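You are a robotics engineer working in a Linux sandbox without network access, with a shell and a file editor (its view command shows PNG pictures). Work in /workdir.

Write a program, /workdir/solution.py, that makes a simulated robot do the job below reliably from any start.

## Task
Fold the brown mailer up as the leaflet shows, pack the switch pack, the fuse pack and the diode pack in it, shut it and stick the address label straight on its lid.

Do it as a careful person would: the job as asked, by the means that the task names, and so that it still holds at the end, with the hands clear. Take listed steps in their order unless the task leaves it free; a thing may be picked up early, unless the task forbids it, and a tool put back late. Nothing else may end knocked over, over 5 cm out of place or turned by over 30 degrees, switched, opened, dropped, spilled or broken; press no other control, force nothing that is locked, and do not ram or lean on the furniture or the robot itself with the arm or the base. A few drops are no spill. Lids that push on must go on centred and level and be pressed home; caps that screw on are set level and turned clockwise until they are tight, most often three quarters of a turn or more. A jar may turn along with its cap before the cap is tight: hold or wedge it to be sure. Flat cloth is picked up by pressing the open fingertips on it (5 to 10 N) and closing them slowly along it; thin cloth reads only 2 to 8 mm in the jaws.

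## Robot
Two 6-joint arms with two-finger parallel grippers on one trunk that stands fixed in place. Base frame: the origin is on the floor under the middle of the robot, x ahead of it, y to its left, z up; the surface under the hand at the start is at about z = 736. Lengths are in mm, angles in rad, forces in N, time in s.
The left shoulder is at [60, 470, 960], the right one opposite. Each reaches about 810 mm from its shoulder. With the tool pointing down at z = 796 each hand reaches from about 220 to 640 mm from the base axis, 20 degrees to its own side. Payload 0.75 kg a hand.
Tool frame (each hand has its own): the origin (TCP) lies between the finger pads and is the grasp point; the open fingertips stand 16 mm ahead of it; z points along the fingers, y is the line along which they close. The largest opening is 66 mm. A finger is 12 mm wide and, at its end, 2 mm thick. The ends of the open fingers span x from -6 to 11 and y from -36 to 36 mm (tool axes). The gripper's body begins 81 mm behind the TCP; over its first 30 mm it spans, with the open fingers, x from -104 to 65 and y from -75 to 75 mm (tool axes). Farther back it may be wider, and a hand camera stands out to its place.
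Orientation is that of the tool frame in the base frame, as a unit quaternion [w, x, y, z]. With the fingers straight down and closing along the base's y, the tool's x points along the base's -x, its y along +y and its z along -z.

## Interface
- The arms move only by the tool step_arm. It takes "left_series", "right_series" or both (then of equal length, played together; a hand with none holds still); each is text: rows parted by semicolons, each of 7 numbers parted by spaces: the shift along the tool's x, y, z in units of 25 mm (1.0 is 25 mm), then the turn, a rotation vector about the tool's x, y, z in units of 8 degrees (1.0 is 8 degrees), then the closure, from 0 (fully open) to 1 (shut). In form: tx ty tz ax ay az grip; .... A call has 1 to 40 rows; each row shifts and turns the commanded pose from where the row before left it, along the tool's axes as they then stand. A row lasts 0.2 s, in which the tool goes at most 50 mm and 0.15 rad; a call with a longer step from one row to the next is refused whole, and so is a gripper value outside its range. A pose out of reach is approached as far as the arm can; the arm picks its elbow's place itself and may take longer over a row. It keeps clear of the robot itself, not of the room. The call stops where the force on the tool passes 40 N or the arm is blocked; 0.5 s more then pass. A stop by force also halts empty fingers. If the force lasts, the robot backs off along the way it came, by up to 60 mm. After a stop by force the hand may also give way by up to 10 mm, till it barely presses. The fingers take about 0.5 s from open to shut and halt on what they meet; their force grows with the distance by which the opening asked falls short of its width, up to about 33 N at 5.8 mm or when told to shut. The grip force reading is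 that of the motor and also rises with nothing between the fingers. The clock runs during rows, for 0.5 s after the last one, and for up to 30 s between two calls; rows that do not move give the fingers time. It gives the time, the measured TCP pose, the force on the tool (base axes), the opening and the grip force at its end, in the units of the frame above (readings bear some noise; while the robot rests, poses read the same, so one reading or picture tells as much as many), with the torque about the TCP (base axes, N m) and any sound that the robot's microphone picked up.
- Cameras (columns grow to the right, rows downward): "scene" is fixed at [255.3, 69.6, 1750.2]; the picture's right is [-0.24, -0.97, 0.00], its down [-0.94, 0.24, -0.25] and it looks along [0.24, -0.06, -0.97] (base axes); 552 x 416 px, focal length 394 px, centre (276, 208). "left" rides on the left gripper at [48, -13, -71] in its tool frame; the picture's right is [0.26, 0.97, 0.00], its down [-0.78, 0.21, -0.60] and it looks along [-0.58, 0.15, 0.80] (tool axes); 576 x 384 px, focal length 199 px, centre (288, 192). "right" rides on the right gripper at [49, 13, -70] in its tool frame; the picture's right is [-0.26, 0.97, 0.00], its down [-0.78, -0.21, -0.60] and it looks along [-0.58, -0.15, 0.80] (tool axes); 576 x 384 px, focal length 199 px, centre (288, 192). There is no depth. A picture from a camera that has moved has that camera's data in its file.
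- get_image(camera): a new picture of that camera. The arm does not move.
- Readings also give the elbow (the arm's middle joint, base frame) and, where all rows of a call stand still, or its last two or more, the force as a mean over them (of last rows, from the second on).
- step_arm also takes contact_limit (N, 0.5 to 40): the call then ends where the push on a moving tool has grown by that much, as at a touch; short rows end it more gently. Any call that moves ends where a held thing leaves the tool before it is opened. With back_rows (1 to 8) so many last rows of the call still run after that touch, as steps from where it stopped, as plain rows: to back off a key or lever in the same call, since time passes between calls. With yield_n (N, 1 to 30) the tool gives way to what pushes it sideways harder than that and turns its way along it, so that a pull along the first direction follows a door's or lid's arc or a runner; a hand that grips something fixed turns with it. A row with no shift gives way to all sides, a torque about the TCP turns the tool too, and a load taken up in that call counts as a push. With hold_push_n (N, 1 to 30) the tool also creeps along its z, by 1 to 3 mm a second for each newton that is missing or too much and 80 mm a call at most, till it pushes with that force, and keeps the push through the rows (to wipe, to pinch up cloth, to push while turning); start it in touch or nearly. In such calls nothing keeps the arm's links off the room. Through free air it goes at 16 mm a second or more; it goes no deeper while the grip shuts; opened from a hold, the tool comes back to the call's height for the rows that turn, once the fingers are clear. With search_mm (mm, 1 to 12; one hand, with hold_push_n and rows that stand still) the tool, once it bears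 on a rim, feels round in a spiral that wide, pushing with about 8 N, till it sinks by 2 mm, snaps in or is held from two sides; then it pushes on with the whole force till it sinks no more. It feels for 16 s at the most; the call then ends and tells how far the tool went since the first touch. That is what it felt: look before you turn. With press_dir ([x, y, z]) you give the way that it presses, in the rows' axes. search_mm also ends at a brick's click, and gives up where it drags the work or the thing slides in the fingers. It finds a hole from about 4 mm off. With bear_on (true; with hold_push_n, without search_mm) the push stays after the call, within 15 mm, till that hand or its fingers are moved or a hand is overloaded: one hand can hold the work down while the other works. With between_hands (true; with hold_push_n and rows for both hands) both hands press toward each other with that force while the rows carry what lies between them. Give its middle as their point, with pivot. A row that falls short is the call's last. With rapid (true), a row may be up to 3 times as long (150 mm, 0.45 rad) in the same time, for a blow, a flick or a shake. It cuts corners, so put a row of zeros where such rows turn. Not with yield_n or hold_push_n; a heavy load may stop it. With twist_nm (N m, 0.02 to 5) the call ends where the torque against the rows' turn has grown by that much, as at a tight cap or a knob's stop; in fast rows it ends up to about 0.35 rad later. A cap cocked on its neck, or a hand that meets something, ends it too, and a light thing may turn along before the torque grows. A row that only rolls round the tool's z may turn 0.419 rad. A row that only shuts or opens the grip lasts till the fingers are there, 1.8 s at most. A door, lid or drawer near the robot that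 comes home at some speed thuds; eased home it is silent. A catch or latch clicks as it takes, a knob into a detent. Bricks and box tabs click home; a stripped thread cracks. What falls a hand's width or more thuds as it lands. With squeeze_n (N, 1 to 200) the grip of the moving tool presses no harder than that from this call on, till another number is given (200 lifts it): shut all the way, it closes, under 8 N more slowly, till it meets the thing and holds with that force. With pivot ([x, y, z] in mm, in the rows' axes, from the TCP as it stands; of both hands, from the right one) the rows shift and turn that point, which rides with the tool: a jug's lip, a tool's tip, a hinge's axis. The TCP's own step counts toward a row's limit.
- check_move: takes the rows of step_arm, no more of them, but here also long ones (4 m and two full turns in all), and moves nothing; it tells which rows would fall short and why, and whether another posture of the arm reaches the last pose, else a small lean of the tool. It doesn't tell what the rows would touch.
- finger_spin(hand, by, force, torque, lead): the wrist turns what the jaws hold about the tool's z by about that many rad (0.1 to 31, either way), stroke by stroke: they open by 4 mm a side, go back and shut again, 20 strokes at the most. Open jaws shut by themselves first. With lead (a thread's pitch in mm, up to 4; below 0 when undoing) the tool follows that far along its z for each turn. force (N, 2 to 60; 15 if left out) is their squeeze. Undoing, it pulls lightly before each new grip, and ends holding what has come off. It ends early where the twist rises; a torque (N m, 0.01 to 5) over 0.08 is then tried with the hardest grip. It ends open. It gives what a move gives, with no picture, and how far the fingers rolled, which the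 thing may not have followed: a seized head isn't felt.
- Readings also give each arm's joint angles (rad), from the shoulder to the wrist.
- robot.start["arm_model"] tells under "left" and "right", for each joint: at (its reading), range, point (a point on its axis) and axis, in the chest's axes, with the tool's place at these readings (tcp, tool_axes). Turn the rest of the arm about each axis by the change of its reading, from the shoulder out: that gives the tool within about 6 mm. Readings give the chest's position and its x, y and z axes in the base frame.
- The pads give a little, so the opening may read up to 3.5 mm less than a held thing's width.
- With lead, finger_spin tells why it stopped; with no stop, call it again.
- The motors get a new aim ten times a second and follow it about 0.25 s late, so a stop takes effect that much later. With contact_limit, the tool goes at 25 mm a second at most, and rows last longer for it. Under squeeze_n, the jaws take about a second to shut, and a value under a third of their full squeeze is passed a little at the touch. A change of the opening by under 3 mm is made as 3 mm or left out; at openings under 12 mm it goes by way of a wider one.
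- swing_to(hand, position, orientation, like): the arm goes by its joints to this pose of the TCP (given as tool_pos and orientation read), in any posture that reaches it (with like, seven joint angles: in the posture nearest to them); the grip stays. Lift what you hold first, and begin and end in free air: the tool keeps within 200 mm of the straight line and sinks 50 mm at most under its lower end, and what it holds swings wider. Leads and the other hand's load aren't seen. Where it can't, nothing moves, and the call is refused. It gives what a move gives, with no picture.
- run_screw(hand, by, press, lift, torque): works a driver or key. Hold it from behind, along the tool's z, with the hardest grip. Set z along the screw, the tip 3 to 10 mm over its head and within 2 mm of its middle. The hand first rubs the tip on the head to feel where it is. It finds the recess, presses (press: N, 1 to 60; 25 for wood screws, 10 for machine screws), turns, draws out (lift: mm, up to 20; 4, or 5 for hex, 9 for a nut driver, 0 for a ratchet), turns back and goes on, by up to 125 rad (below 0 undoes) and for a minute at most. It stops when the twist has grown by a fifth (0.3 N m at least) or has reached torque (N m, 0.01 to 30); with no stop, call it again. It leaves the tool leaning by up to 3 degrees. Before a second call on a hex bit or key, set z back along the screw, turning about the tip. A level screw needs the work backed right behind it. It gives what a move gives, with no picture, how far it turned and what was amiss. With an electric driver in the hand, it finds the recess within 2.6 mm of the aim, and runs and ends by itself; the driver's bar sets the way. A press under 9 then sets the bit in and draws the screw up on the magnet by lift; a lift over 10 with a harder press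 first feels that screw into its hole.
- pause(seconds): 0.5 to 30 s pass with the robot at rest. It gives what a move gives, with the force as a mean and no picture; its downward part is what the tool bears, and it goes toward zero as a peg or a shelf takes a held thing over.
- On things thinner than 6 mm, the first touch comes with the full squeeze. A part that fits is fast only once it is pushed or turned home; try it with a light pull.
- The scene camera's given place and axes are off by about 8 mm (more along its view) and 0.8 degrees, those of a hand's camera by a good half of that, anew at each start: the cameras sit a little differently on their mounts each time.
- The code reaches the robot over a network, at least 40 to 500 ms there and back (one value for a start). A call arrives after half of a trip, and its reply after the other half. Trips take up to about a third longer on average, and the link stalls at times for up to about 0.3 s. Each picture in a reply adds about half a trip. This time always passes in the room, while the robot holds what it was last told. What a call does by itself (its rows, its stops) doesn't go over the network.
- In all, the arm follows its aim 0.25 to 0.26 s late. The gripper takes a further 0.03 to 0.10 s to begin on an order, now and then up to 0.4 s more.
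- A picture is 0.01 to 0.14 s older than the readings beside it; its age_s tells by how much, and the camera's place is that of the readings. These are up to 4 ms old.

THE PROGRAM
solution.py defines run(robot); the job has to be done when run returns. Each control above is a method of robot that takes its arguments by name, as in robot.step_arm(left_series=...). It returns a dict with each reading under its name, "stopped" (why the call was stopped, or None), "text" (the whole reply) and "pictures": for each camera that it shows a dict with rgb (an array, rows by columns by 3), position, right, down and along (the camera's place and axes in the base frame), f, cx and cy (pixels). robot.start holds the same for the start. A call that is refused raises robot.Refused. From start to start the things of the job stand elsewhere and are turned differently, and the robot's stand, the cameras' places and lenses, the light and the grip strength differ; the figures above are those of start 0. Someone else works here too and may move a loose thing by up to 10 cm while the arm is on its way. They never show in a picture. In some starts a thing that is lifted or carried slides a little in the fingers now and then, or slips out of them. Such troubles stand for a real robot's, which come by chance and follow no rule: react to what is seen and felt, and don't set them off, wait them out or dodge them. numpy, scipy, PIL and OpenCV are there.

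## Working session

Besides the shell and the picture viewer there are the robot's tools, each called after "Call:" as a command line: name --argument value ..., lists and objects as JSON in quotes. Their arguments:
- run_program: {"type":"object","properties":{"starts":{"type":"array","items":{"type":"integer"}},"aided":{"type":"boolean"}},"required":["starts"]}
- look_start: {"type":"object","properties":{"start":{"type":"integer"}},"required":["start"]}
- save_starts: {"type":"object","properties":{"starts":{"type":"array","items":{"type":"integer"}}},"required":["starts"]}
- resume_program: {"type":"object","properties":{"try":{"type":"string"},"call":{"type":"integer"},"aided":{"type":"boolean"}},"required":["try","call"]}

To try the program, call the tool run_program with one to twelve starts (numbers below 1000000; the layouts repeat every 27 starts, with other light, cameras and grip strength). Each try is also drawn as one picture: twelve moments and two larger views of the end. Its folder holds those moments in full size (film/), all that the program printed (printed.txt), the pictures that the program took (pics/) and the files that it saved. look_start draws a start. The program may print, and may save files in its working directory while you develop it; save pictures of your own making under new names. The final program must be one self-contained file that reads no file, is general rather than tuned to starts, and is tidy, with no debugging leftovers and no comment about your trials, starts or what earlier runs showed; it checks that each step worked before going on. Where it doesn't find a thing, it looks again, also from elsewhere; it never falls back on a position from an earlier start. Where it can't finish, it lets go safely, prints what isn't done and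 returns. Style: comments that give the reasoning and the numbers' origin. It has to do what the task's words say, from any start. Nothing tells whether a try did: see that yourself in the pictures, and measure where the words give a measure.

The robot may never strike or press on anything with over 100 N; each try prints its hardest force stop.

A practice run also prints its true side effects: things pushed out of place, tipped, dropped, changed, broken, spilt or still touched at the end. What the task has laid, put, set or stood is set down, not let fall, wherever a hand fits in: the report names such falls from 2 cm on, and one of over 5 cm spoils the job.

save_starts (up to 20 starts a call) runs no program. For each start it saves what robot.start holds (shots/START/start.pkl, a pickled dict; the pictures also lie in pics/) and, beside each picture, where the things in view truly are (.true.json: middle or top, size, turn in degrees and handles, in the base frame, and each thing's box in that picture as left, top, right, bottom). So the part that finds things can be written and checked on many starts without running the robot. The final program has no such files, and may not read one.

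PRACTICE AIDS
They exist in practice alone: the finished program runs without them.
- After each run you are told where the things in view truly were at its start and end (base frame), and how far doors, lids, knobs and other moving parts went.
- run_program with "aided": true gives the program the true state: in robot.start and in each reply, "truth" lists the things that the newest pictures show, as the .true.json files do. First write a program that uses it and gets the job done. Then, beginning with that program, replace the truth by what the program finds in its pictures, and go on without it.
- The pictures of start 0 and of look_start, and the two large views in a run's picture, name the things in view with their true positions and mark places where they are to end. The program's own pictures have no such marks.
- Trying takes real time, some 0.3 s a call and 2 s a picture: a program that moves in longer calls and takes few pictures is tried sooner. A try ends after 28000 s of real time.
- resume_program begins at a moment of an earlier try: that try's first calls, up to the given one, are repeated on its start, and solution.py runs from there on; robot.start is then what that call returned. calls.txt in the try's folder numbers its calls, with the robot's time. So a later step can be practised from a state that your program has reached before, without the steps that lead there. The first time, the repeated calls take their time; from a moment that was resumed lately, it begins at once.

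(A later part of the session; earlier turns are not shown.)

View /workdir/v/leaf.png

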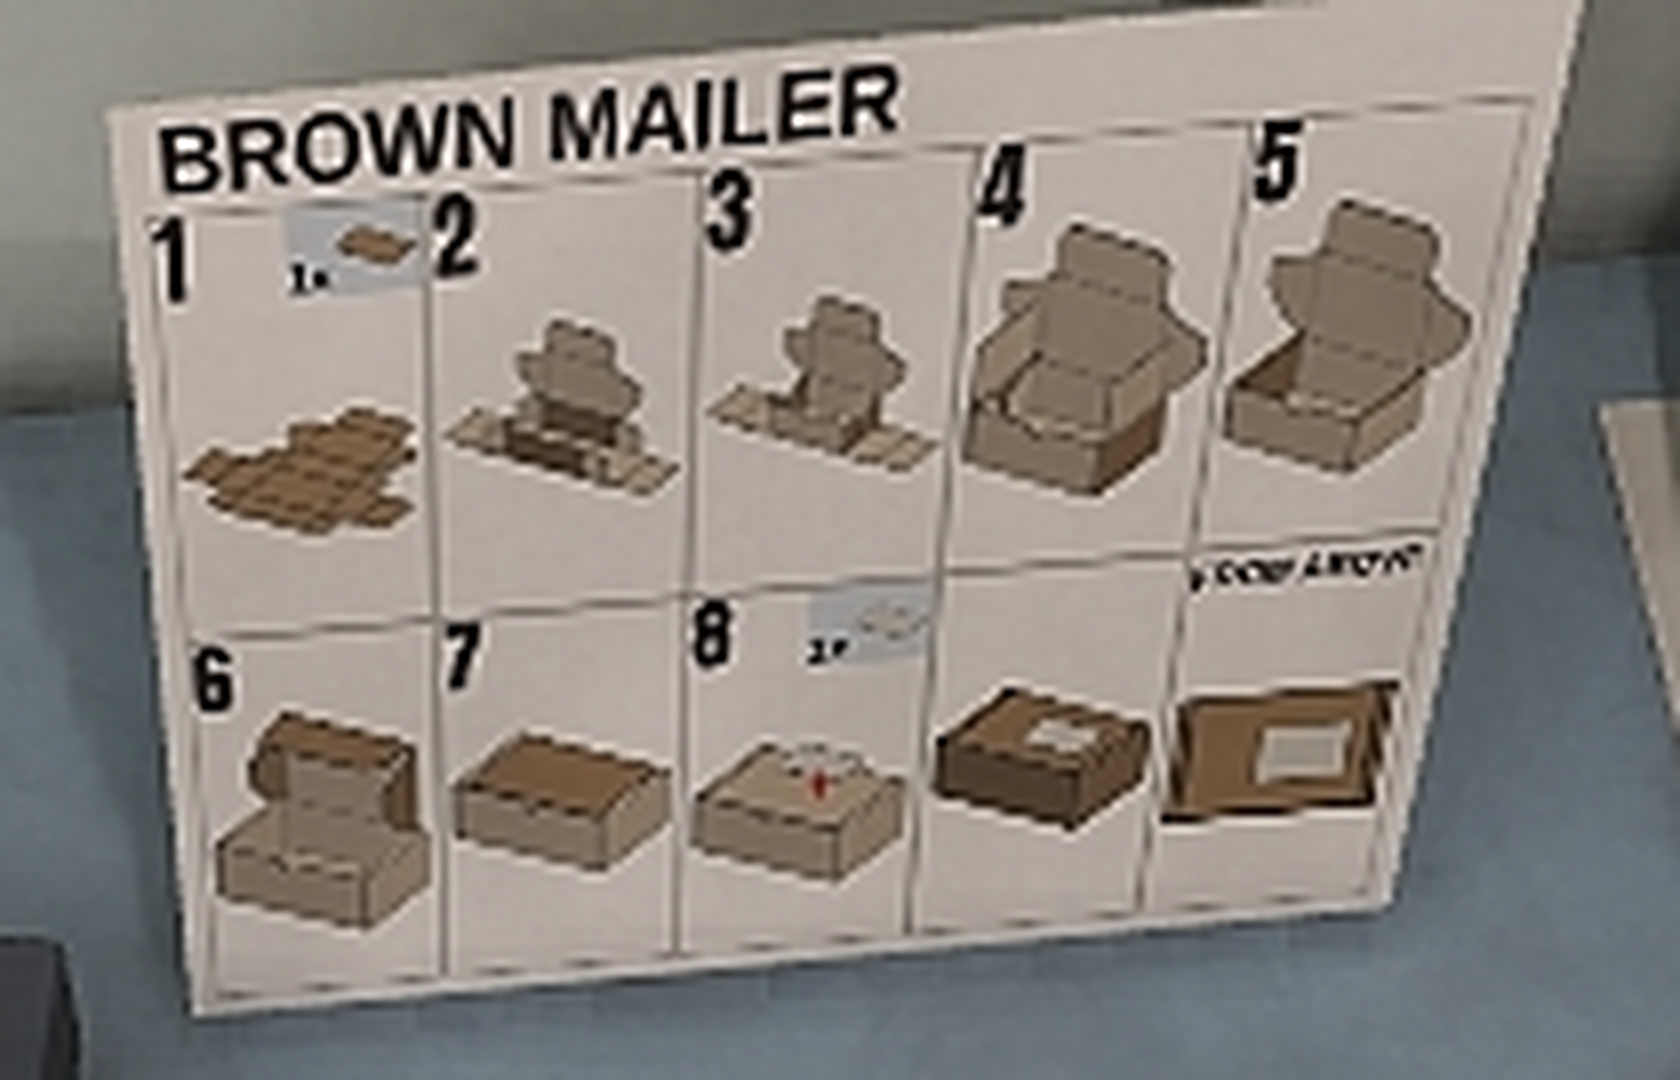

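View /workdir/v/rect.png

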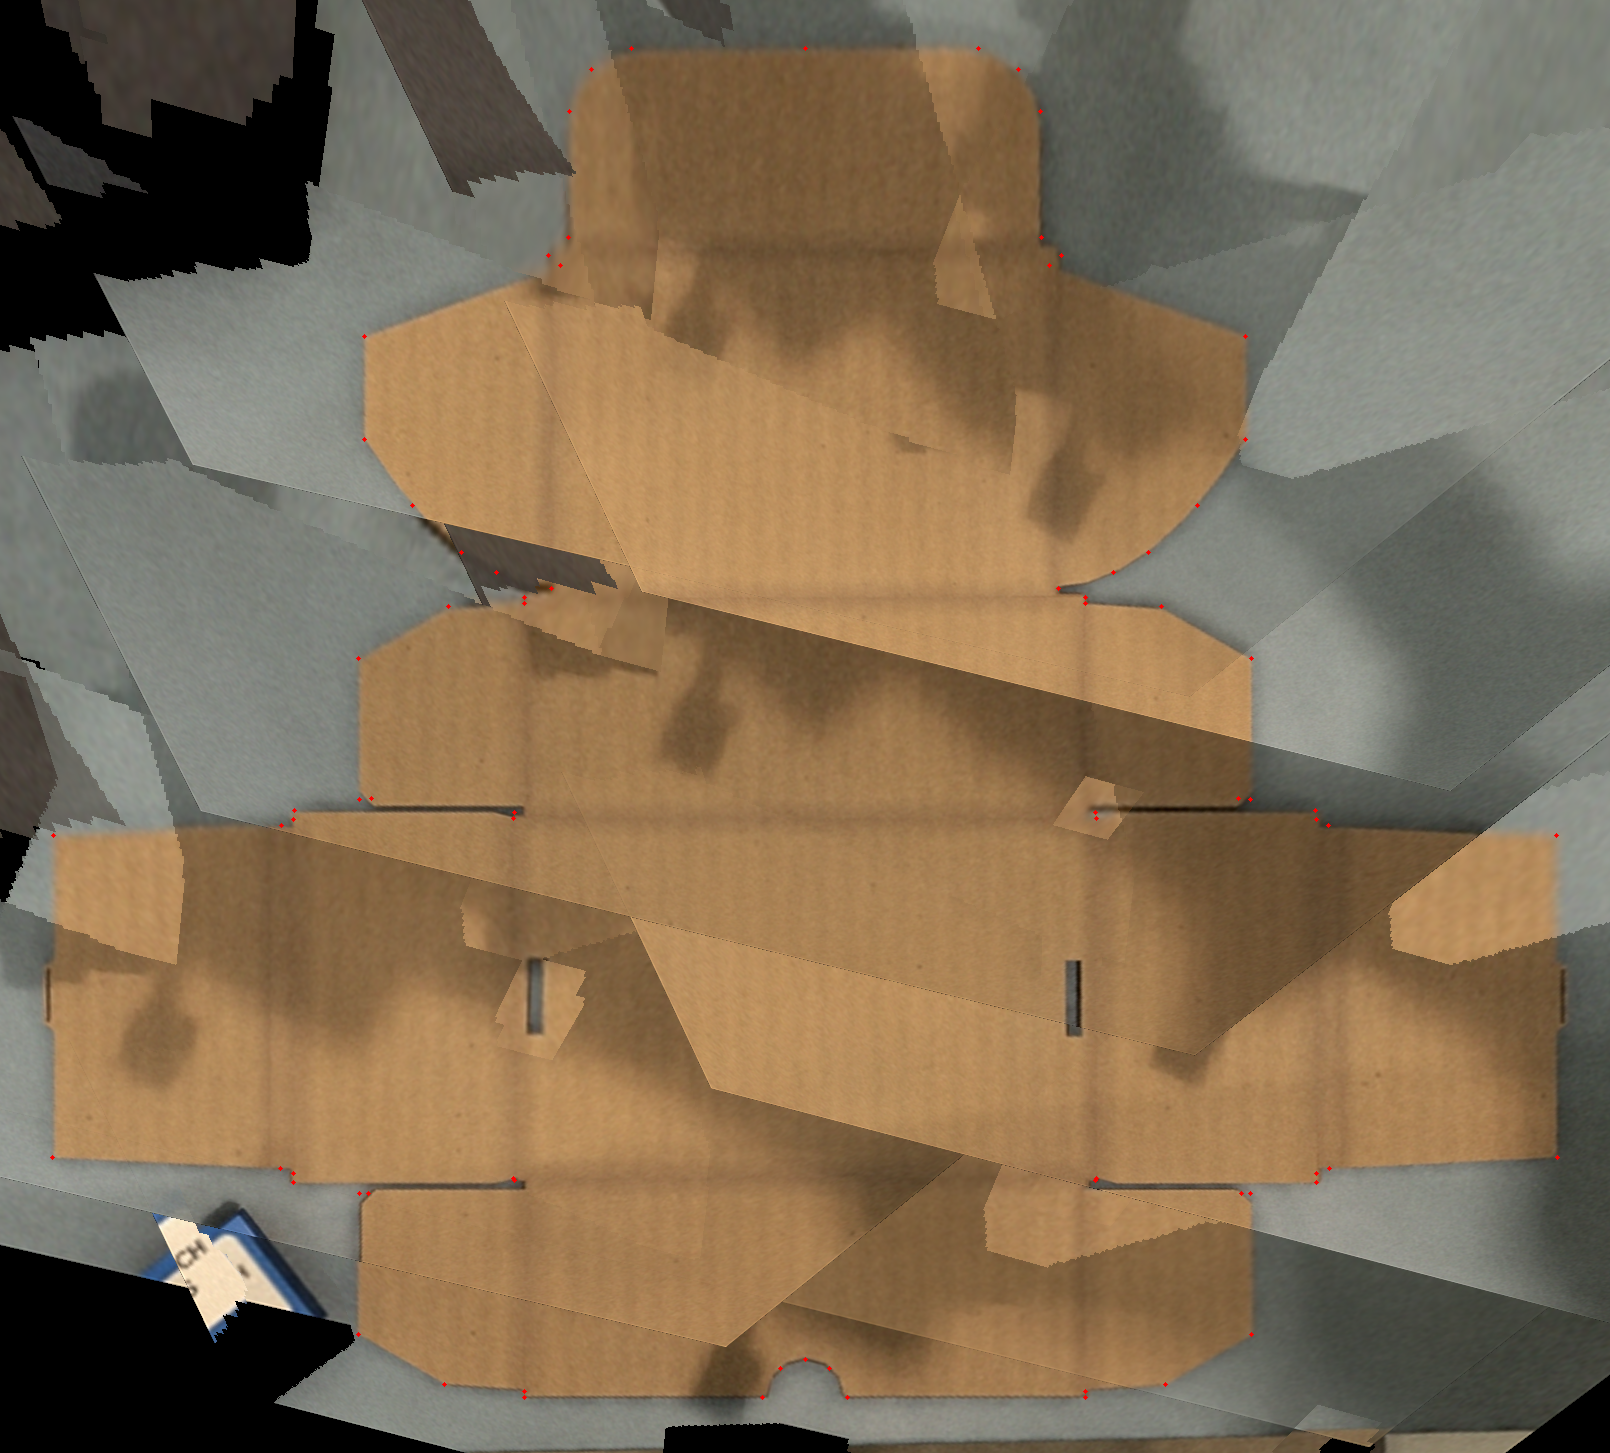

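View /workdir/v/all0.png

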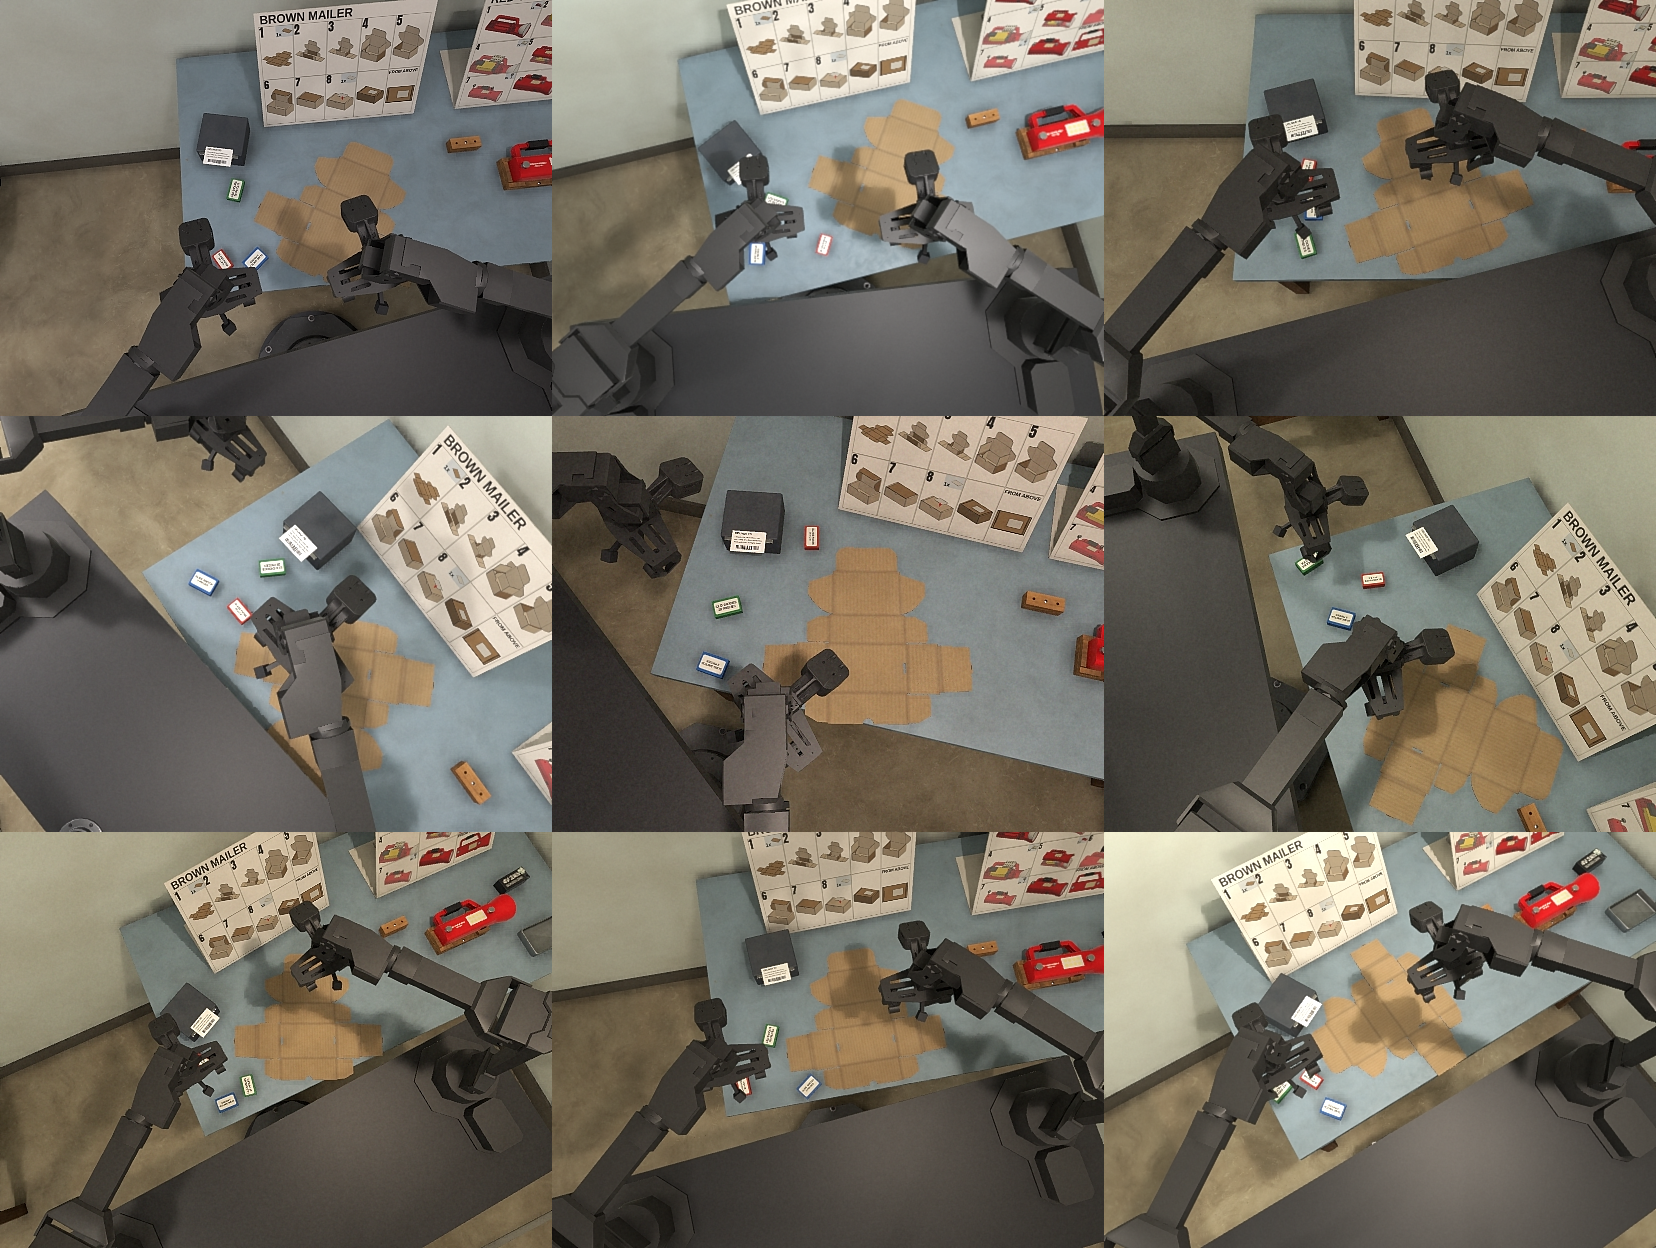

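View /workdir/runs/010_start7/film.png

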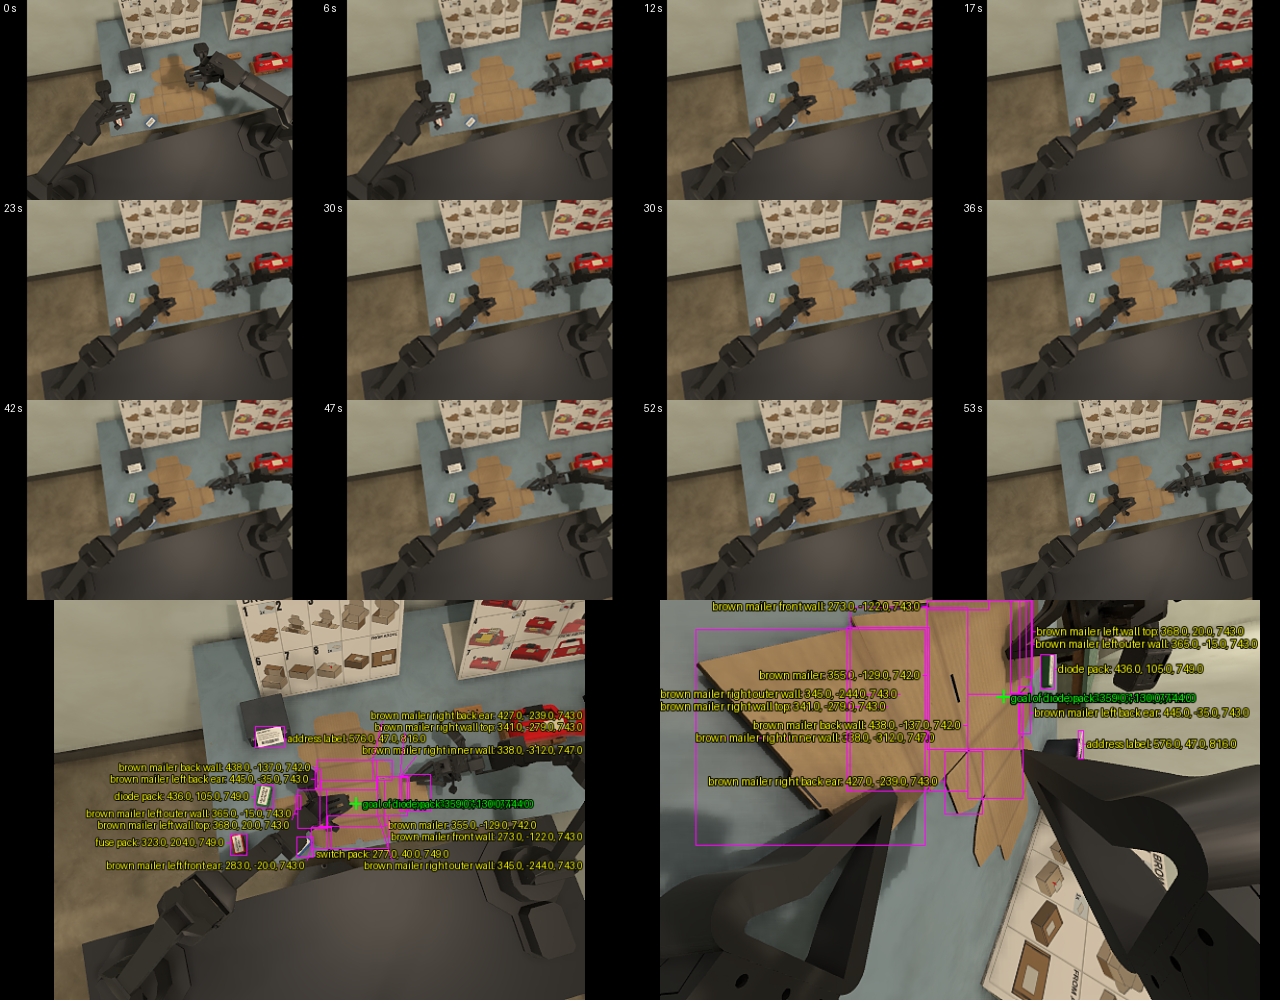

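```bash
cd /workdir; cat >> dev/mot.py <<'EOF'
K=np.array([0,0,1.])
def ramp(u,e,side):
    """open gripper leaning out along u at elevation e; returns R, tip of lower finger (tool frame)"""
    c,s=np.cos(np.radians(e)),np.sin(np.radians(e)); z=-(c*u+s*K); y=side*(s*u-c*K)
    return np.c_[np.cross(y,z),y,z],np.array([3.7,side*33,15.5])
def lean(u,e,roll=0):
    c,s=np.cos(np.radians(e)),np.sin(np.radians(e)); z=-(c*u+s*K)
    return frame(z,s*u-c*K)@Rz(roll)
def hold(a,p,e=45,N=10,roll=0,u=None,g=1):
    u=unit((SH[a.h]-p)*[1,1,0]) if u is None else u; R=lean(u,e,roll)
    a.run(a.joint(p+[0,0,60],R,g)); a.go((p+[0,0,8],)); a.settle(); a.go((p,),v=3); a.at=TIP; a.F=np.array([0,0,-N*1.]); a.go((None,))
def unhold(a,up=80): a.F=np.zeros(3); a.go((None,)); a.go((a.tip()+[0,0,up],))
EOF
cat > solution.py <<'EOF'
import sys; sys.path.insert(0,'/workdir/dev')
from mot import *
def run(robot):
    e=Exp(robot); b,L,R,M,rep=e.b,e.L,e.R,e.M,e.rep
    try:
        u=e.Rm[:,0]; Rr,at=ramp(u,60,-1)
        R.run(R.joint(M(140,-75,60),Rr,0,at=at))
        hold(L,M(20,-70,3),N=12); rep('hold',L)
        R.go((M(134,-75,8),),at=at); R.settle(at=at); R.go((M(134,-75,1.2),),at=at,v=3); R.settle(at=at,tol=.5); rep('low',at=at,cam='right')
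        R.go((M(125,-75,1.2),),at=at,v=3); rep('push',at=at)
        arc=lambda t,r: M(80+r*np.cos(np.radians(t)),-75,1.5+r*np.sin(np.radians(t)))
        for t0,t1 in((0,20),(20,40),(40,60)):
            R.go(*[(arc(t,45),) for t in np.arange(t0+4,t1+1,4)],at=at); rep(f'arc{t1}',at=at)
        R.go((arc(60,65),),at=at); rep('rel',at=at); b.r.pause(seconds=20); R.go((None,)); rep('rel20',at=at)
        for t1 in (75,90,110,130):
            t0=int({t['name']:t for t in b.last['truth']}['brown mailer right front ear']['now'])
            R.go((arc(t0-20,65),),(arc(t0-20,40),),at=at); 
            R.go(*[(arc(t,47.5)+Rr[:,2]*8,) for t in np.arange(t0,t1+1,4)],at=at); rep(f'arc{t1}',at=at)
            R.go(*[(arc(t,47.5)+Rr[:,2]*8,) for t in np.arange(t1,t1-30,-6)],(arc(t1-30,70),),at=at); rep('rel',at=at,cam='right')
        unhold(L); L.run(L.joint([330,330,1000],DOWN))
        e.upd()
        # slot as a peg hole
        Rs=e.Rm@Rz(90)@DOWN
        R.run(R.joint(M(100,0,100),Rs,1)); R.go((M(77,0,60),)); R.go((M(77,0,10),)); R.settle(tol=.5); rep('over'); R.go((M(77,0,0),),v=2); R.go((M(77,0,-1),),v=2);rep('in',cam='right')
        R.go((M(77,0,1),),(M(107,0,1),),v=4); rep('drag'); R.go((R.tip()+[0,0,60],)); e.upd('right')
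        R.go((M(225,30,50),),(M(225,30,10),)); R.settle(); R.go((M(225,30,1),),v=3); R.settle(tol=.5); rep('edge')
        for x in(205,195,185): R.go((M(x,30,1),),v=4); rep('push')
    finally: b.save()
EOF
python3 tru.py | head -27 | cut -d'|' -f1,3 | cut -c1-75
```

```text
0 406,-111,738/-129 [166.0, 103.0, 3.0] | 674,129,812/-113 [ 255.   70. 175
1 408,-194,744/-116 [166.0, 103.0, 3.0] | 508,169,818/-57 [ 260.  -11. 1790
2 334,-116,747/-86 [166.0, 103.0, 3.0] | 586,145,821/-88 [  91.   94. 1730.
3 373,-90,737/127 [166.0, 103.0, 3.0] | 493,155,811/-92 [ 208.  -84. 1757.]
4 550,-93,747/-41 [166.0, 103.0, 3.0] | 521,258,821/-44 [ 350. -202. 1787.]
5 483,-221,749/-131 [166.0, 103.0, 3.0] | 577,152,823/-78 [ 317. -436. 1807
6 338,-195,736/-117 [166.0, 103.0, 3.0] | 504,43,810/-66 [ 192.  -24. 1774.
7 351,-141,742/-96 [166.0, 103.0, 3.0] | 576,47,816/-91 [ 193.   16. 1790.]
8 460,-242,746/3 [166.0, 103.0, 3.0] | 541,6,820/-60 [ 117.   46. 1732.] 39
9 306,-177,746/157 [166.0, 103.0, 3.0] | 513,63,820/-107 [  19. -145. 1735.
10 457,-106,748/-118 [166.0, 103.0, 3.0] | 605,203,822/-117 [ 302.  173. 18
11 380,-49,743/160 [166.0, 103.0, 3.0] | 459,206,817/-93 [  70.  -44. 2060.
12 444,-133,750/172 [166.0, 103.0, 3.0] | 517,79,824/-92 [ 143. -468. 2066.
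13 419,-147,741/-131 [166.0, 103.0, 3.0] | 568,156,815/-104 [ 201.   14. 17
14 387,-164,748/-79 [166.0, 103.0, 3.0] | 511,141,822/-103 [ 331. -145. 178
15 416,-266,732/-137 [166.0, 103.0, 3.0] | 516,-33,806/-67 [ 242.   14. 179
16 424,-132,750/-93 [166.0, 103.0, 3.0] | 585,177,824/-115 [ 201.  153. 172
17 391,-250,747/-43 [166.0, 103.0, 3.0] | 587,139,821/-124 [ -12. -192. 200
18 349,-214,736/-88 [166.0, 103.0, 3.0] | 591,110,810/-122 [  86.  194. 203
19 368,-236,746/-94 [166.0, 103.0, 3.0] | 504,-7,820/-110 [ 130.  -16. 1715
20 334,-262,738/-116 [166.0, 103.0, 3.0] | 498,-41,811/-98 [  -4. -381. 204
21 472,-243,744/144 [166.0, 103.0, 3.0] | 576,-11,818/-114 [ 251.  -81. 175
22 358,-180,737/-52 [166.0, 103.0, 3.0] | 537,183,810/-72 [ 113.  130. 1703
23 606,-180,751/-66 [166.0, 103.0, 3.0] | 527,185,825/-72 [ 509. -318. 1804
24 424,-253,741/139 [166.0, 103.0, 3.0] | 557,95,815/-71 [ 247. -430. 1747.
25 320,-148,744/-125 [166.0, 103.0, 3.0] | 482,125,818/-111 [ -50.  152. 20
26 393,-179,741/62 [166.0, 103.0, 3.0] | 459,171,815/-86 [   2. -133. 1718.
```

Call:
run_program --starts '[7]' --aided true

```text
start 7: the program ran to its end; ended at 140 s after 71 calls; force stops 8, the hardest at 89 N; side effects: wp box right inner is still touched; picture: runs/013_start7/film.png
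truly, at the start (base frame, mm): brown mailer middle [351.0, -141.0, 742.0], turned -96.0 degrees; switch pack middle [277.0, 38.0, 749.0], turned -58.0 degrees; brown mailer inside top [355.0, -141.0, 744.0], turned -96.0 degrees; fuse pack middle [323.0, 204.0, 749.0], turned -1.0 degrees; diode pack middle [436.0, 105.0, 749.0], turned -26.0 degrees; address label middle [576.0, 47.0, 816.0], turned -91.0 degrees; brown mailer right outer wall middle [339.0, -255.0, 742.0], turned to -0.0 degrees (shut 90.0, open 0.0); brown mailer right back ear middle [422.0, -252.0, 742.0], turned to 0.0 degrees (shut 90.0, open 0.0); brown mailer right wall top middle [336.0, -290.0, 742.0], turned to -0.0 degrees (shut 90.0, open 0.0); brown mailer back wall middle [434.0, -150.0, 742.0], turned to -0.0 degrees (shut 90.0, open 0.0); brown mailer right front ear middle [259.0, -234.0, 742.0], turned to -0.0 degrees (shut 90.0, open 0.0); brown mailer front wall middle [269.0, -132.0, 742.0], turned to 0.0 degrees (shut 90.0, open 0.0); brown mailer right inner wall middle [332.0, -324.0, 742.0], turned to -0.0 degrees (shut 90.0, open 0.0); brown mailer left inner wall middle [371.0, 42.0, 742.0], turned to -0.0 degrees (shut 90.0, open 0.0); brown mailer right lid wing middle [505.0, -253.0, 742.0], turned to 0.0 degrees (shut 90.0, open 0.0); brown mailer lid middle [515.0, -158.0, 742.0], turned to -0.0 degrees (shut 90.0, open 0.0)
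truly, at the end (base frame, mm): brown mailer middle [353.0, -136.0, 743.0], turned -97.0 degrees; switch pack middle [277.0, 38.0, 749.0], turned -58.0 degrees; brown mailer inside top [356.0, -136.0, 744.0], turned -97.0 degrees; fuse pack middle [323.0, 204.0, 749.0], turned -1.0 degrees; diode pack middle [436.0, 105.0, 749.0], turned -26.0 degrees; address label middle [576.0, 47.0, 816.0], turned -91.0 degrees; brown mailer right inner wall middle [329.0, -318.0, 743.0], turned to 0.0 degrees (shut 90.0, open 0.0); brown mailer right wall top middle [334.0, -284.0, 743.0], turned to 0.0 degrees (shut 90.0, open 0.0); brown mailer right outer wall middle [338.0, -250.0, 743.0], turned to -0.0 degrees (shut 90.0, open 0.0); brown mailer right back ear middle [421.0, -248.0, 743.0], turned to 0.0 degrees (shut 90.0, open 0.0); brown mailer right front ear middle [259.0, -227.0, 743.0], turned to 0.1 degrees (shut 90.0, open 0.0); brown mailer right lid wing middle [504.0, -251.0, 743.0], turned to 0.0 degrees (shut 90.0, open 0.0); brown mailer back wall middle [435.0, -146.0, 743.0], turned to -0.0 degrees (shut 90.0, open 0.0); brown mailer lid middle [516.0, -156.0, 743.0], turned to 0.0 degrees (shut 90.0, open 0.0); brown mailer front wall middle [271.0, -125.0, 743.0], turned to 0.0 degrees (shut 90.0, open 0.0); thumb screw middle [417.0, -625.0, 799.0], turned -95.0 degrees
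truly, parts that move: brown mailer right outer wall turns from 90 (shut) to 0 (open) degrees: -0 at the start, -0 to -0 on the way, -0 at the end; brown mailer right back ear turns from 90 (shut) to 0 (open) degrees: 0 at the start, 0 to 0 on the way, 0 at the end; brown mailer right wall top turns from 90 (shut) to 0 (open) degrees: -0 at the start, -0 to -0 on the way, 0 at the end; brown mailer back wall turns from 90 (shut) to 0 (open) degrees: -0 at the start, -0 to -0 on the way, -0 at the end; brown mailer right front ear turns from 90 (shut) to 0 (open) degrees: -0 at the start, -0 to 0.1 on the way, 0.1 at the end; brown mailer front wall turns from 90 (shut) to 0 (open) degrees: 0 at the start, 0 to 0 on the way, 0 at the end; brown mailer right inner wall turns from 90 (shut) to 0 (open) degrees: -0 at the start, -0 to -0 on the way, 0 at the end; brown mailer left inner wall turns from 90 (shut) to 0 (open) degrees: -0 at the start, -0 to -0 on the way, -0 at the end
9 hold [ 20.9 -68.9   7. ] [ 3  2 17] M[352,-142,743]/-96/0
18 low [134.6 -75.2   1. ] [ 2 -3  4] M[352,-142,743]/-96/0
19 push [128.5 -75.    0.8] [11 -7 10] M[352,-142,743]/-96/0
20 arc20 [122.4 -73.6  19.3] [ 1  0 -7] M[352,-142,743]/-96/0
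21 arc40 [115.6 -73.4  32.6] [ 1  0 -6] M[352,-142,743]/-96/0
22 arc60 [103.4 -74.7  42.8] [ 1  2 -6] M[352,-142,743]/-96/0
23 rel [111.9 -74.3  59.5] [-7  5 -7] M[352,-142,743]/-96/0
24 rel20 [111.9 -74.3  59.5] [-7  5 -8] M[352,-142,743]/-96/0
STOP 25 stopped in row 6 (right hand): the force on the tool passed its limit at 50 N (the readings are from after the
STOP 26 stopped in row 2 (right hand): the force on the tool passed its limit at 50 N (the readings are from after the
26 arc75 [132.8 -73.2   0.7] [0 1 2] M[352,-142,743]/-96/0
28 rel [131.1 -75.2  52.1] [-8  5 -7] M[352,-143,743]/-96/0
STOP 29 stopped in row 5 (right hand): the force on the tool passed its limit at 58 N (the readings are from after the
STOP 30 stopped in row 2 (right hand): the force on the tool passed its limit at 52 N (the readings are from after the
30 arc90 [138.9 -73.9   0.6] [ 0 -3  4] M[352,-143,743]/-96/0
32 rel [116.5 -75.6  63.2] [-9  5 -7] M[352,-143,743]/-96/0
STOP 33 stopped in row 6 (right hand): the force on the tool passed its limit at 89 N (the readings are from after the
STOP 34 stopped in row 2 (right hand): the force on the tool passed its limit at 63 N (the readings are from after the
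34 arc110 [135.3 -74.4   0.5] [ 1 -2  2] M[352,-143,743]/-96/0
36 rel [ 93.8 -75.8  71.7] [-9  4 -7] M[352,-143,743]/-96/0
STOP 37 stopped in row 7 (right hand): the force on the tool passed its limit at 63 N (the readings are from after the
STOP 38 stopped in row 3 (right hand): the force on the tool passed its limit at 48 N (the readings are from after the
38 arc130 [128.7 -73.8   0.9] [ 5 -1  3] M[356,-142,743]/-96/0
40 rel [ 71.  -73.3  69.3] [ -6   6 -10] M[357,-137,743]/-98/0
51 over [76.7  1.  10.6] [ 8 -7  4] M[357,-137,743]/-98/0
54 in [75.   2.4  1.1] [1 0 6] M[357,-137,742]/-98/0
55 drag [106.6  -1.4   0.7] [-10   7  -7] M[349,-166,743]/-94/0
67 edge [223.7  32.5   1.9] [-1  2  4] M[349,-166,743]/-94/0
68 push [205.8  27.3   1.6] [ 4 -8  3] M[350,-156,743]/-95/0
69 push [196.   28.4   2.2] [ 5 -9  3] M[351,-146,743]/-96/0
70 push [186.5  28.2   1.5] [ 5 -8  3] M[353,-136,743]/-97/0
```

```bash
cd /workdir; python3 - <<'EOF'
s=open('dev/base.py').read()
s=s.replace("""                return False
            for l""","""                if not kw: raise RuntimeError('force stop')
                return False
            for l""")
open('dev/base.py','w').write(s)
s=open('dev/mot.py').read()
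s=s.replace("""            s.dir=np.clip(s.dir""","""            p,R=s.pose(q)
            if min((p+R@[x,y*(1-g),15.5])[2] for x in(-1,8.5) for y in(-33,33))<s.floor-6: raise RuntimeError(f'{s.h} below table {p}')
            s.dir=np.clip(s.dir""").replace("s.at=TIP\n","s.at=TIP; s.floor=740\n",1)
open('dev/mot.py','w').write(s)
EOF
cat > solution.py <<'EOF'
import sys; sys.path.insert(0,'/workdir/dev')
from mot import *
def run(robot):
    e=Exp(robot); b,L,R,M,rep=e.b,e.L,e.R,e.M,e.rep
    ang=lambda: {t['name']:t for t in b.last['truth']}['brown mailer right front ear']['now']
    try:
        u=e.Rm[:,0]; Rr,at=ramp(u,60,-1)
        R.run(R.joint(M(140,-75,60),Rr,0,at=at))
        hold(L,M(20,-70,6),N=16); rep('hold',L)
        arc=lambda t,r: M(80+r*np.cos(np.radians(t)),-75,1.5+r*np.sin(np.radians(t)))
        for el,F in((60,4),(60,8),(40,4),(40,8),(40,12)):
            Rr,at=ramp(u,el,-1); R.at=at
            R.go((M(136,-75,20),Rr),(M(133,-75,8),),at=at); R.settle(at=at); R.go((M(133,-75,1.5),),at=at,v=3); R.settle(at=at,tol=.5); rep(f'low {el} {F}',at=at,cam='right')
            R.go((M(127,-75,1.5),),at=at,v=3); R.F=-u*F; R.go((None,)); rep('push',at=at)
            for t in(2,4,8,14):
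                R.go((arc(t,47),),at=at,v=2); rep(f'arc{t}',at=at)
            if ang()>8: break
            R.F=u*0; R.go((None,))
        else: return
        for t1 in(20,30,40,50,60):
            R.go(*[(arc(t,47),) for t in np.arange(t1-6,t1+1,3)],at=at); rep(f'arc{t1}',at=at)
        R.F=u*0
        R.go((arc(60,65),),at=at); rep('rel',at=at); b.r.pause(seconds=20); R.go((None,)); rep('rel20',at=at)
        for t1 in (75,90,110,130):
            t0=int(ang())
            if t0<25: break
            R.go((arc(t0-20,65),),(arc(t0-20,40),),at=at); 
            R.go(*[(arc(t,47.5)+Rr[:,2]*8,) for t in np.arange(t0,t1+1,4)],at=at); rep(f'arc{t1}',at=at)
            R.go(*[(arc(t,47.5)+Rr[:,2]*8,) for t in np.arange(t1,t1-30,-6)],(arc(t1-30,70),),at=at); rep('rel',at=at,cam='right')
    finally: b.save()
EOF
```

```text
(no output)
```

Call:
run_program --starts '[7]' --aided true

```text
start 7: the program ran to its end; ended at 90 s after 46 calls; force stops 0; side effects: wp box front is still touched; picture: runs/014_start7/film.png
truly, at the start (base frame, mm): brown mailer middle [351.0, -141.0, 742.0], turned -96.0 degrees; switch pack middle [277.0, 38.0, 749.0], turned -58.0 degrees; brown mailer inside top [355.0, -141.0, 744.0], turned -96.0 degrees; fuse pack middle [323.0, 204.0, 749.0], turned -1.0 degrees; diode pack middle [436.0, 105.0, 749.0], turned -26.0 degrees; address label middle [576.0, 47.0, 816.0], turned -91.0 degrees; brown mailer right outer wall middle [339.0, -255.0, 742.0], turned to -0.0 degrees (shut 90.0, open 0.0); brown mailer right back ear middle [422.0, -252.0, 742.0], turned to 0.0 degrees (shut 90.0, open 0.0); brown mailer right wall top middle [336.0, -290.0, 742.0], turned to -0.0 degrees (shut 90.0, open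 0.0); brown mailer back wall middle [434.0, -150.0, 742.0], turned to -0.0 degrees (shut 90.0, open 0.0); brown mailer right front ear middle [259.0, -234.0, 742.0], turned to -0.0 degrees (shut 90.0, open 0.0); brown mailer front wall middle [269.0, -132.0, 742.0], turned to 0.0 degrees (shut 90.0, open 0.0); brown mailer right inner wall middle [332.0, -324.0, 742.0], turned to -0.0 degrees (shut 90.0, open 0.0); brown mailer left inner wall middle [371.0, 42.0, 742.0], turned to -0.0 degrees (shut 90.0, open 0.0); brown mailer right lid wing middle [505.0, -253.0, 742.0], turned to 0.0 degrees (shut 90.0, open 0.0); brown mailer lid middle [515.0, -158.0, 742.0], turned to -0.0 degrees (shut 90.0, open 0.0)
truly, at the end (base frame, mm): brown mailer middle [351.0, -142.0, 743.0], turned -96.0 degrees; switch pack middle [277.0, 38.0, 749.0], turned -58.0 degrees; brown mailer inside top [355.0, -142.0, 744.0], turned -96.0 degrees; fuse pack middle [323.0, 204.0, 749.0], turned -1.0 degrees; diode pack middle [436.0, 105.0, 749.0], turned -26.0 degrees; address label middle [576.0, 47.0, 816.0], turned -91.0 degrees; brown mailer front wall middle [269.0, -133.0, 742.0], turned to -0.0 degrees (shut 90.0, open 0.0); brown mailer right front ear middle [260.0, -235.0, 743.0], turned to 1.5 degrees (shut 90.0, open 0.0); brown mailer left front ear middle [281.0, -31.0, 743.0], turned to 0.0 degrees (shut 90.0, open 0.0); brown mailer right outer wall middle [340.0, -256.0, 743.0], turned to 0.0 degrees (shut 90.0, open 0.0); brown mailer right wall top middle [336.0, -291.0, 743.0], turned to -0.0 degrees (shut 90.0, open 0.0); brown mailer left outer wall middle [363.0, -27.0, 743.0], turned to 0.0 degrees (shut 90.0, open 0.0); brown mailer right inner wall middle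 [333.0, -324.0, 743.0], turned to -0.0 degrees (shut 90.0, open 0.0); brown mailer back wall middle [434.0, -150.0, 743.0], turned to -0.0 degrees (shut 90.0, open 0.0); brown mailer left wall top middle [367.0, 8.0, 743.0], turned to -0.0 degrees (shut 90.0, open 0.0); brown mailer right back ear middle [422.0, -252.0, 743.0], turned to 0.0 degrees (shut 90.0, open 0.0)
truly, parts that move: brown mailer right outer wall turns from 90 (shut) to 0 (open) degrees: -0 at the start, -0 to -0 on the way, 0 at the end; brown mailer right back ear turns from 90 (shut) to 0 (open) degrees: 0 at the start, 0 to 0 on the way, 0 at the end; brown mailer right wall top turns from 90 (shut) to 0 (open) degrees: -0 at the start, -0 to -0 on the way, -0 at the end; brown mailer back wall turns from 90 (shut) to 0 (open) degrees: -0 at the start, -0 to -0 on the way, -0 at the end; brown mailer right front ear turns from 90 (shut) to 0 (open) degrees: -0 at the start, -0 to 14.1 on the way, 1.5 at the end; brown mailer front wall turns from 90 (shut) to 0 (open) degrees: 0 at the start, 0 to 0 on the way, -0 at the end; brown mailer right inner wall turns from 90 (shut) to 0 (open) degrees: -0 at the start, -0 to -0 on the way, -0 at the end; brown mailer left inner wall turns from 90 (shut) to 0 (open) degrees: -0 at the start, -0 to -0 on the way, -0 at the end
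9 hold [ 19.5 -68.7   7.4] [ 3  2 20] M[351,-142,743]/-96/0
17 low 60 4 [133.  -75.    1.2] [ 5 -7  5] M[351,-142,743]/-96/0
19 push [127.4 -73.8   1.6] [ 9 -4  6] M[351,-142,743]/-96/0
20 arc2 [127.6 -75.1   2. ] [ 4  1 -7] M[351,-142,743]/-96/0
21 arc4 [126.1 -75.2   5.2] [ 1  0 -7] M[351,-142,743]/-96/0
22 arc8 [125.9 -75.    8.4] [ 1  0 -7] M[351,-142,743]/-96/0
23 arc14 [125.5 -74.8  12.5] [ 0  0 -8] M[351,-142,743]/-96/0
32 low 60 8 [133.6 -75.3   1.1] [-3  4 -8] M[351,-142,743]/-96/0
34 push [127.6 -74.2   1.4] [12 -6  4] M[351,-142,743]/-96/0
35 arc2 [127.5 -74.2   3.2] [ 6  0 -7] M[351,-142,743]/-96/0 RFe2
36 arc4 [127.4 -74.3   3.7] [ 6  1 -8] M[351,-142,743]/-96/0 RFe3
37 arc8 [127.2 -74.3   6.5] [ 8 -2 -7] M[351,-142,743]/-96/0 RFe6
38 arc14 [125.8 -74.5  12.9] [11  1 -7] M[351,-142,743]/-96/0 RFe14
39 arc20 [120.2 -73.7  19.7] [ 1  0 -7] M[351,-142,743]/-96/0 RFe2
40 arc30 [115.5 -75.3  27.4] [ 1  1 -7] M[351,-142,743]/-96/0 RFe2
41 arc40 [111.8 -74.5  34. ] [ 2  1 -8] M[351,-142,743]/-96/0 RFe2
42 arc50 [106.1 -75.1  39.7] [ 1 -1 -7] M[351,-142,743]/-96/0 RFe2
43 arc60 [ 98.4 -76.2  45.1] [ 1  1 -7] M[351,-142,743]/-96/0 RFe2
44 rel [111.1 -75.1  58.1] [-7  5 -7] M[351,-142,743]/-96/0 RFe2
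45 rel20 [111.1 -75.4  58.1] [-7  6 -7] M[351,-142,743]/-96/0 RFe2
```

```bash
cd /workdir; python3 - <<'EOF'
s=open('solution.py').read()
s=s.replace("((60,4),(60,8),(40,4),(40,8),(40,12))","((60,8),(70,10),(40,8))")
s=s.replace("R.go((M(133,-75,1.5),),at=at,v=3); R.settle(at=at,tol=.5);","R.go((M(133,-75,-1),),at=at,v=3);")
s=s.replace("R.go((M(127,-75,1.5),),at=at,v=3)","R.go((M(127,-75,-1),),at=at,v=3)")
s=s.replace("for t in(2,4,8,14):","for t in(0,4,8,14,20,25):").replace("if ang()>8","if ang()>20").replace("in(20,30,40,50,60)","in(31,40,50,60)")
s=s.replace("R.go((arc(t,47),),at=at,v=2)","R.go((arc(t,48),),at=at,v=2)").replace("[(arc(t,47),) for","[(arc(t,48),) for")
s=s.replace("for t1 in(31,40,50,60):\n","for t1 in(31,40,50,60):\n            R.F=-F*.7*(u*np.cos(np.radians(t1))+K*np.sin(np.radians(t1)))\n")
open('solution.py','w').write(s)
EOF
```

```text
(no output)
```

Call:
run_program --starts '[7]' --aided true

```text
start 7: the program crashed; ended at 29 s after 17 calls; force stops 1, the hardest at 40 N; side effects: wp box front is still touched; picture: runs/015_start7/film.png
truly, at the start (base frame, mm): brown mailer middle [351.0, -141.0, 742.0], turned -96.0 degrees; switch pack middle [277.0, 38.0, 749.0], turned -58.0 degrees; brown mailer inside top [355.0, -141.0, 744.0], turned -96.0 degrees; fuse pack middle [323.0, 204.0, 749.0], turned -1.0 degrees; diode pack middle [436.0, 105.0, 749.0], turned -26.0 degrees; address label middle [576.0, 47.0, 816.0], turned -91.0 degrees; brown mailer right outer wall middle [339.0, -255.0, 742.0], turned to -0.0 degrees (shut 90.0, open 0.0); brown mailer right back ear middle [422.0, -252.0, 742.0], turned to 0.0 degrees (shut 90.0, open 0.0); brown mailer right wall top middle [336.0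, -290.0, 742.0], turned to -0.0 degrees (shut 90.0, open 0.0); brown mailer back wall middle [434.0, -150.0, 742.0], turned to -0.0 degrees (shut 90.0, open 0.0); brown mailer right front ear middle [259.0, -234.0, 742.0], turned to -0.0 degrees (shut 90.0, open 0.0); brown mailer front wall middle [269.0, -132.0, 742.0], turned to 0.0 degrees (shut 90.0, open 0.0); brown mailer right inner wall middle [332.0, -324.0, 742.0], turned to -0.0 degrees (shut 90.0, open 0.0); brown mailer left inner wall middle [371.0, 42.0, 742.0], turned to -0.0 degrees (shut 90.0, open 0.0); brown mailer right lid wing middle [505.0, -253.0, 742.0], turned to 0.0 degrees (shut 90.0, open 0.0); brown mailer lid middle [515.0, -158.0, 742.0], turned to -0.0 degrees (shut 90.0, open 0.0)
truly, at the end (base frame, mm): brown mailer middle [352.0, -142.0, 743.0], turned -96.0 degrees; switch pack middle [277.0, 38.0, 749.0], turned -58.0 degrees; brown mailer inside top [356.0, -142.0, 744.0], turned -96.0 degrees; fuse pack middle [323.0, 204.0, 749.0], turned -1.0 degrees; diode pack middle [436.0, 105.0, 749.0], turned -26.0 degrees; address label middle [576.0, 47.0, 816.0], turned -91.0 degrees; brown mailer front wall middle [269.0, -133.0, 742.0], turned to 0.0 degrees (shut 90.0, open 0.0); brown mailer right front ear middle [260.0, -235.0, 743.0], turned to 0.0 degrees (shut 90.0, open 0.0); brown mailer right outer wall middle [340.0, -256.0, 743.0], turned to 0.0 degrees (shut 90.0, open 0.0); brown mailer right wall top middle [336.0, -291.0, 743.0], turned to -0.0 degrees (shut 90.0, open 0.0); brown mailer right inner wall middle [333.0, -325.0, 743.0], turned to -0.0 degrees (shut 90.0, open 0.0); brown mailer left front ear middle [281.0, -31.0, 743.0], turned to 0.0 degrees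 (shut 90.0, open 0.0); brown mailer left outer wall middle [363.0, -27.0, 743.0], turned to 0.0 degrees (shut 90.0, open 0.0); brown mailer right back ear middle [422.0, -252.0, 743.0], turned to 0.0 degrees (shut 90.0, open 0.0); brown mailer back wall middle [434.0, -150.0, 743.0], turned to -0.0 degrees (shut 90.0, open 0.0); brown mailer left wall top middle [367.0, 7.0, 743.0], turned to -0.0 degrees (shut 90.0, open 0.0)
truly, parts that move: brown mailer right outer wall turns from 90 (shut) to 0 (open) degrees: -0 at the start, -0 to -0 on the way, 0 at the end; brown mailer right back ear turns from 90 (shut) to 0 (open) degrees: 0 at the start, 0 to 0 on the way, 0 at the end; brown mailer right wall top turns from 90 (shut) to 0 (open) degrees: -0 at the start, -0 to -0 on the way, -0 at the end; brown mailer back wall turns from 90 (shut) to 0 (open) degrees: -0 at the start, -0 to -0 on the way, -0 at the end; brown mailer right front ear turns from 90 (shut) to 0 (open) degrees: -0 at the start, -0 to -0 on the way, 0 at the end; brown mailer front wall turns from 90 (shut) to 0 (open) degrees: 0 at the start, 0 to 0 on the way, 0 at the end; brown mailer right inner wall turns from 90 (shut) to 0 (open) degrees: -0 at the start, -0 to -0 on the way, -0 at the end; brown mailer left inner wall turns from 90 (shut) to 0 (open) degrees: -0 at the start, -0 to -0 on the way, -0 at the end
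9 hold [ 19.5 -68.7   7.4] [ 3  2 20] M[351,-142,743]/-96/0
16 low 60 8 [133.1 -75.5   0.6] [10 -8 19] M[351,-142,743]/-96/0
STOP 17 stopped in row 3 (right hand): the force on the tool passed its limit at 40 N (the readings are from after the
Traceback (most recent call last):
  File "solution.py", line 14, in run
    R.go((M(127,-75,-1),),at=at,v=3); R.F=-u*F; R.go((None,)); rep('push',at=at)
    ~~~~^^^^^^^^^^^^^^^^^^^^^^^^^^^^
  File "/workdir/dev/mot.py", line 73, in go
    def go(s,*way,at=TIP,v=20,w=.1,hold=1,**kw): return s.run(s.line(way,at,v,w),hold,**kw)
                                                        ~~~~~^^^^^^^^^^^^^^^^^^^^^^^^^^^^^^
  File "/workdir/dev/mot.py", line 60, in run
    return s.b.play({s.h:s.rows(path+path[-1:]*hold)},**kw)
           ~~~~~~~~^^^^^^^^^^^^^^^^^^^^^^^^^^^^^^^^^^^^^^^^
  File "/workdir/dev/base.py", line 42, in play
    if not kw: raise RuntimeError('force stop')
               ^^^^^^^^^^^^^^^^^^^^^^^^^^^^^^^^
RuntimeError: force stop
```

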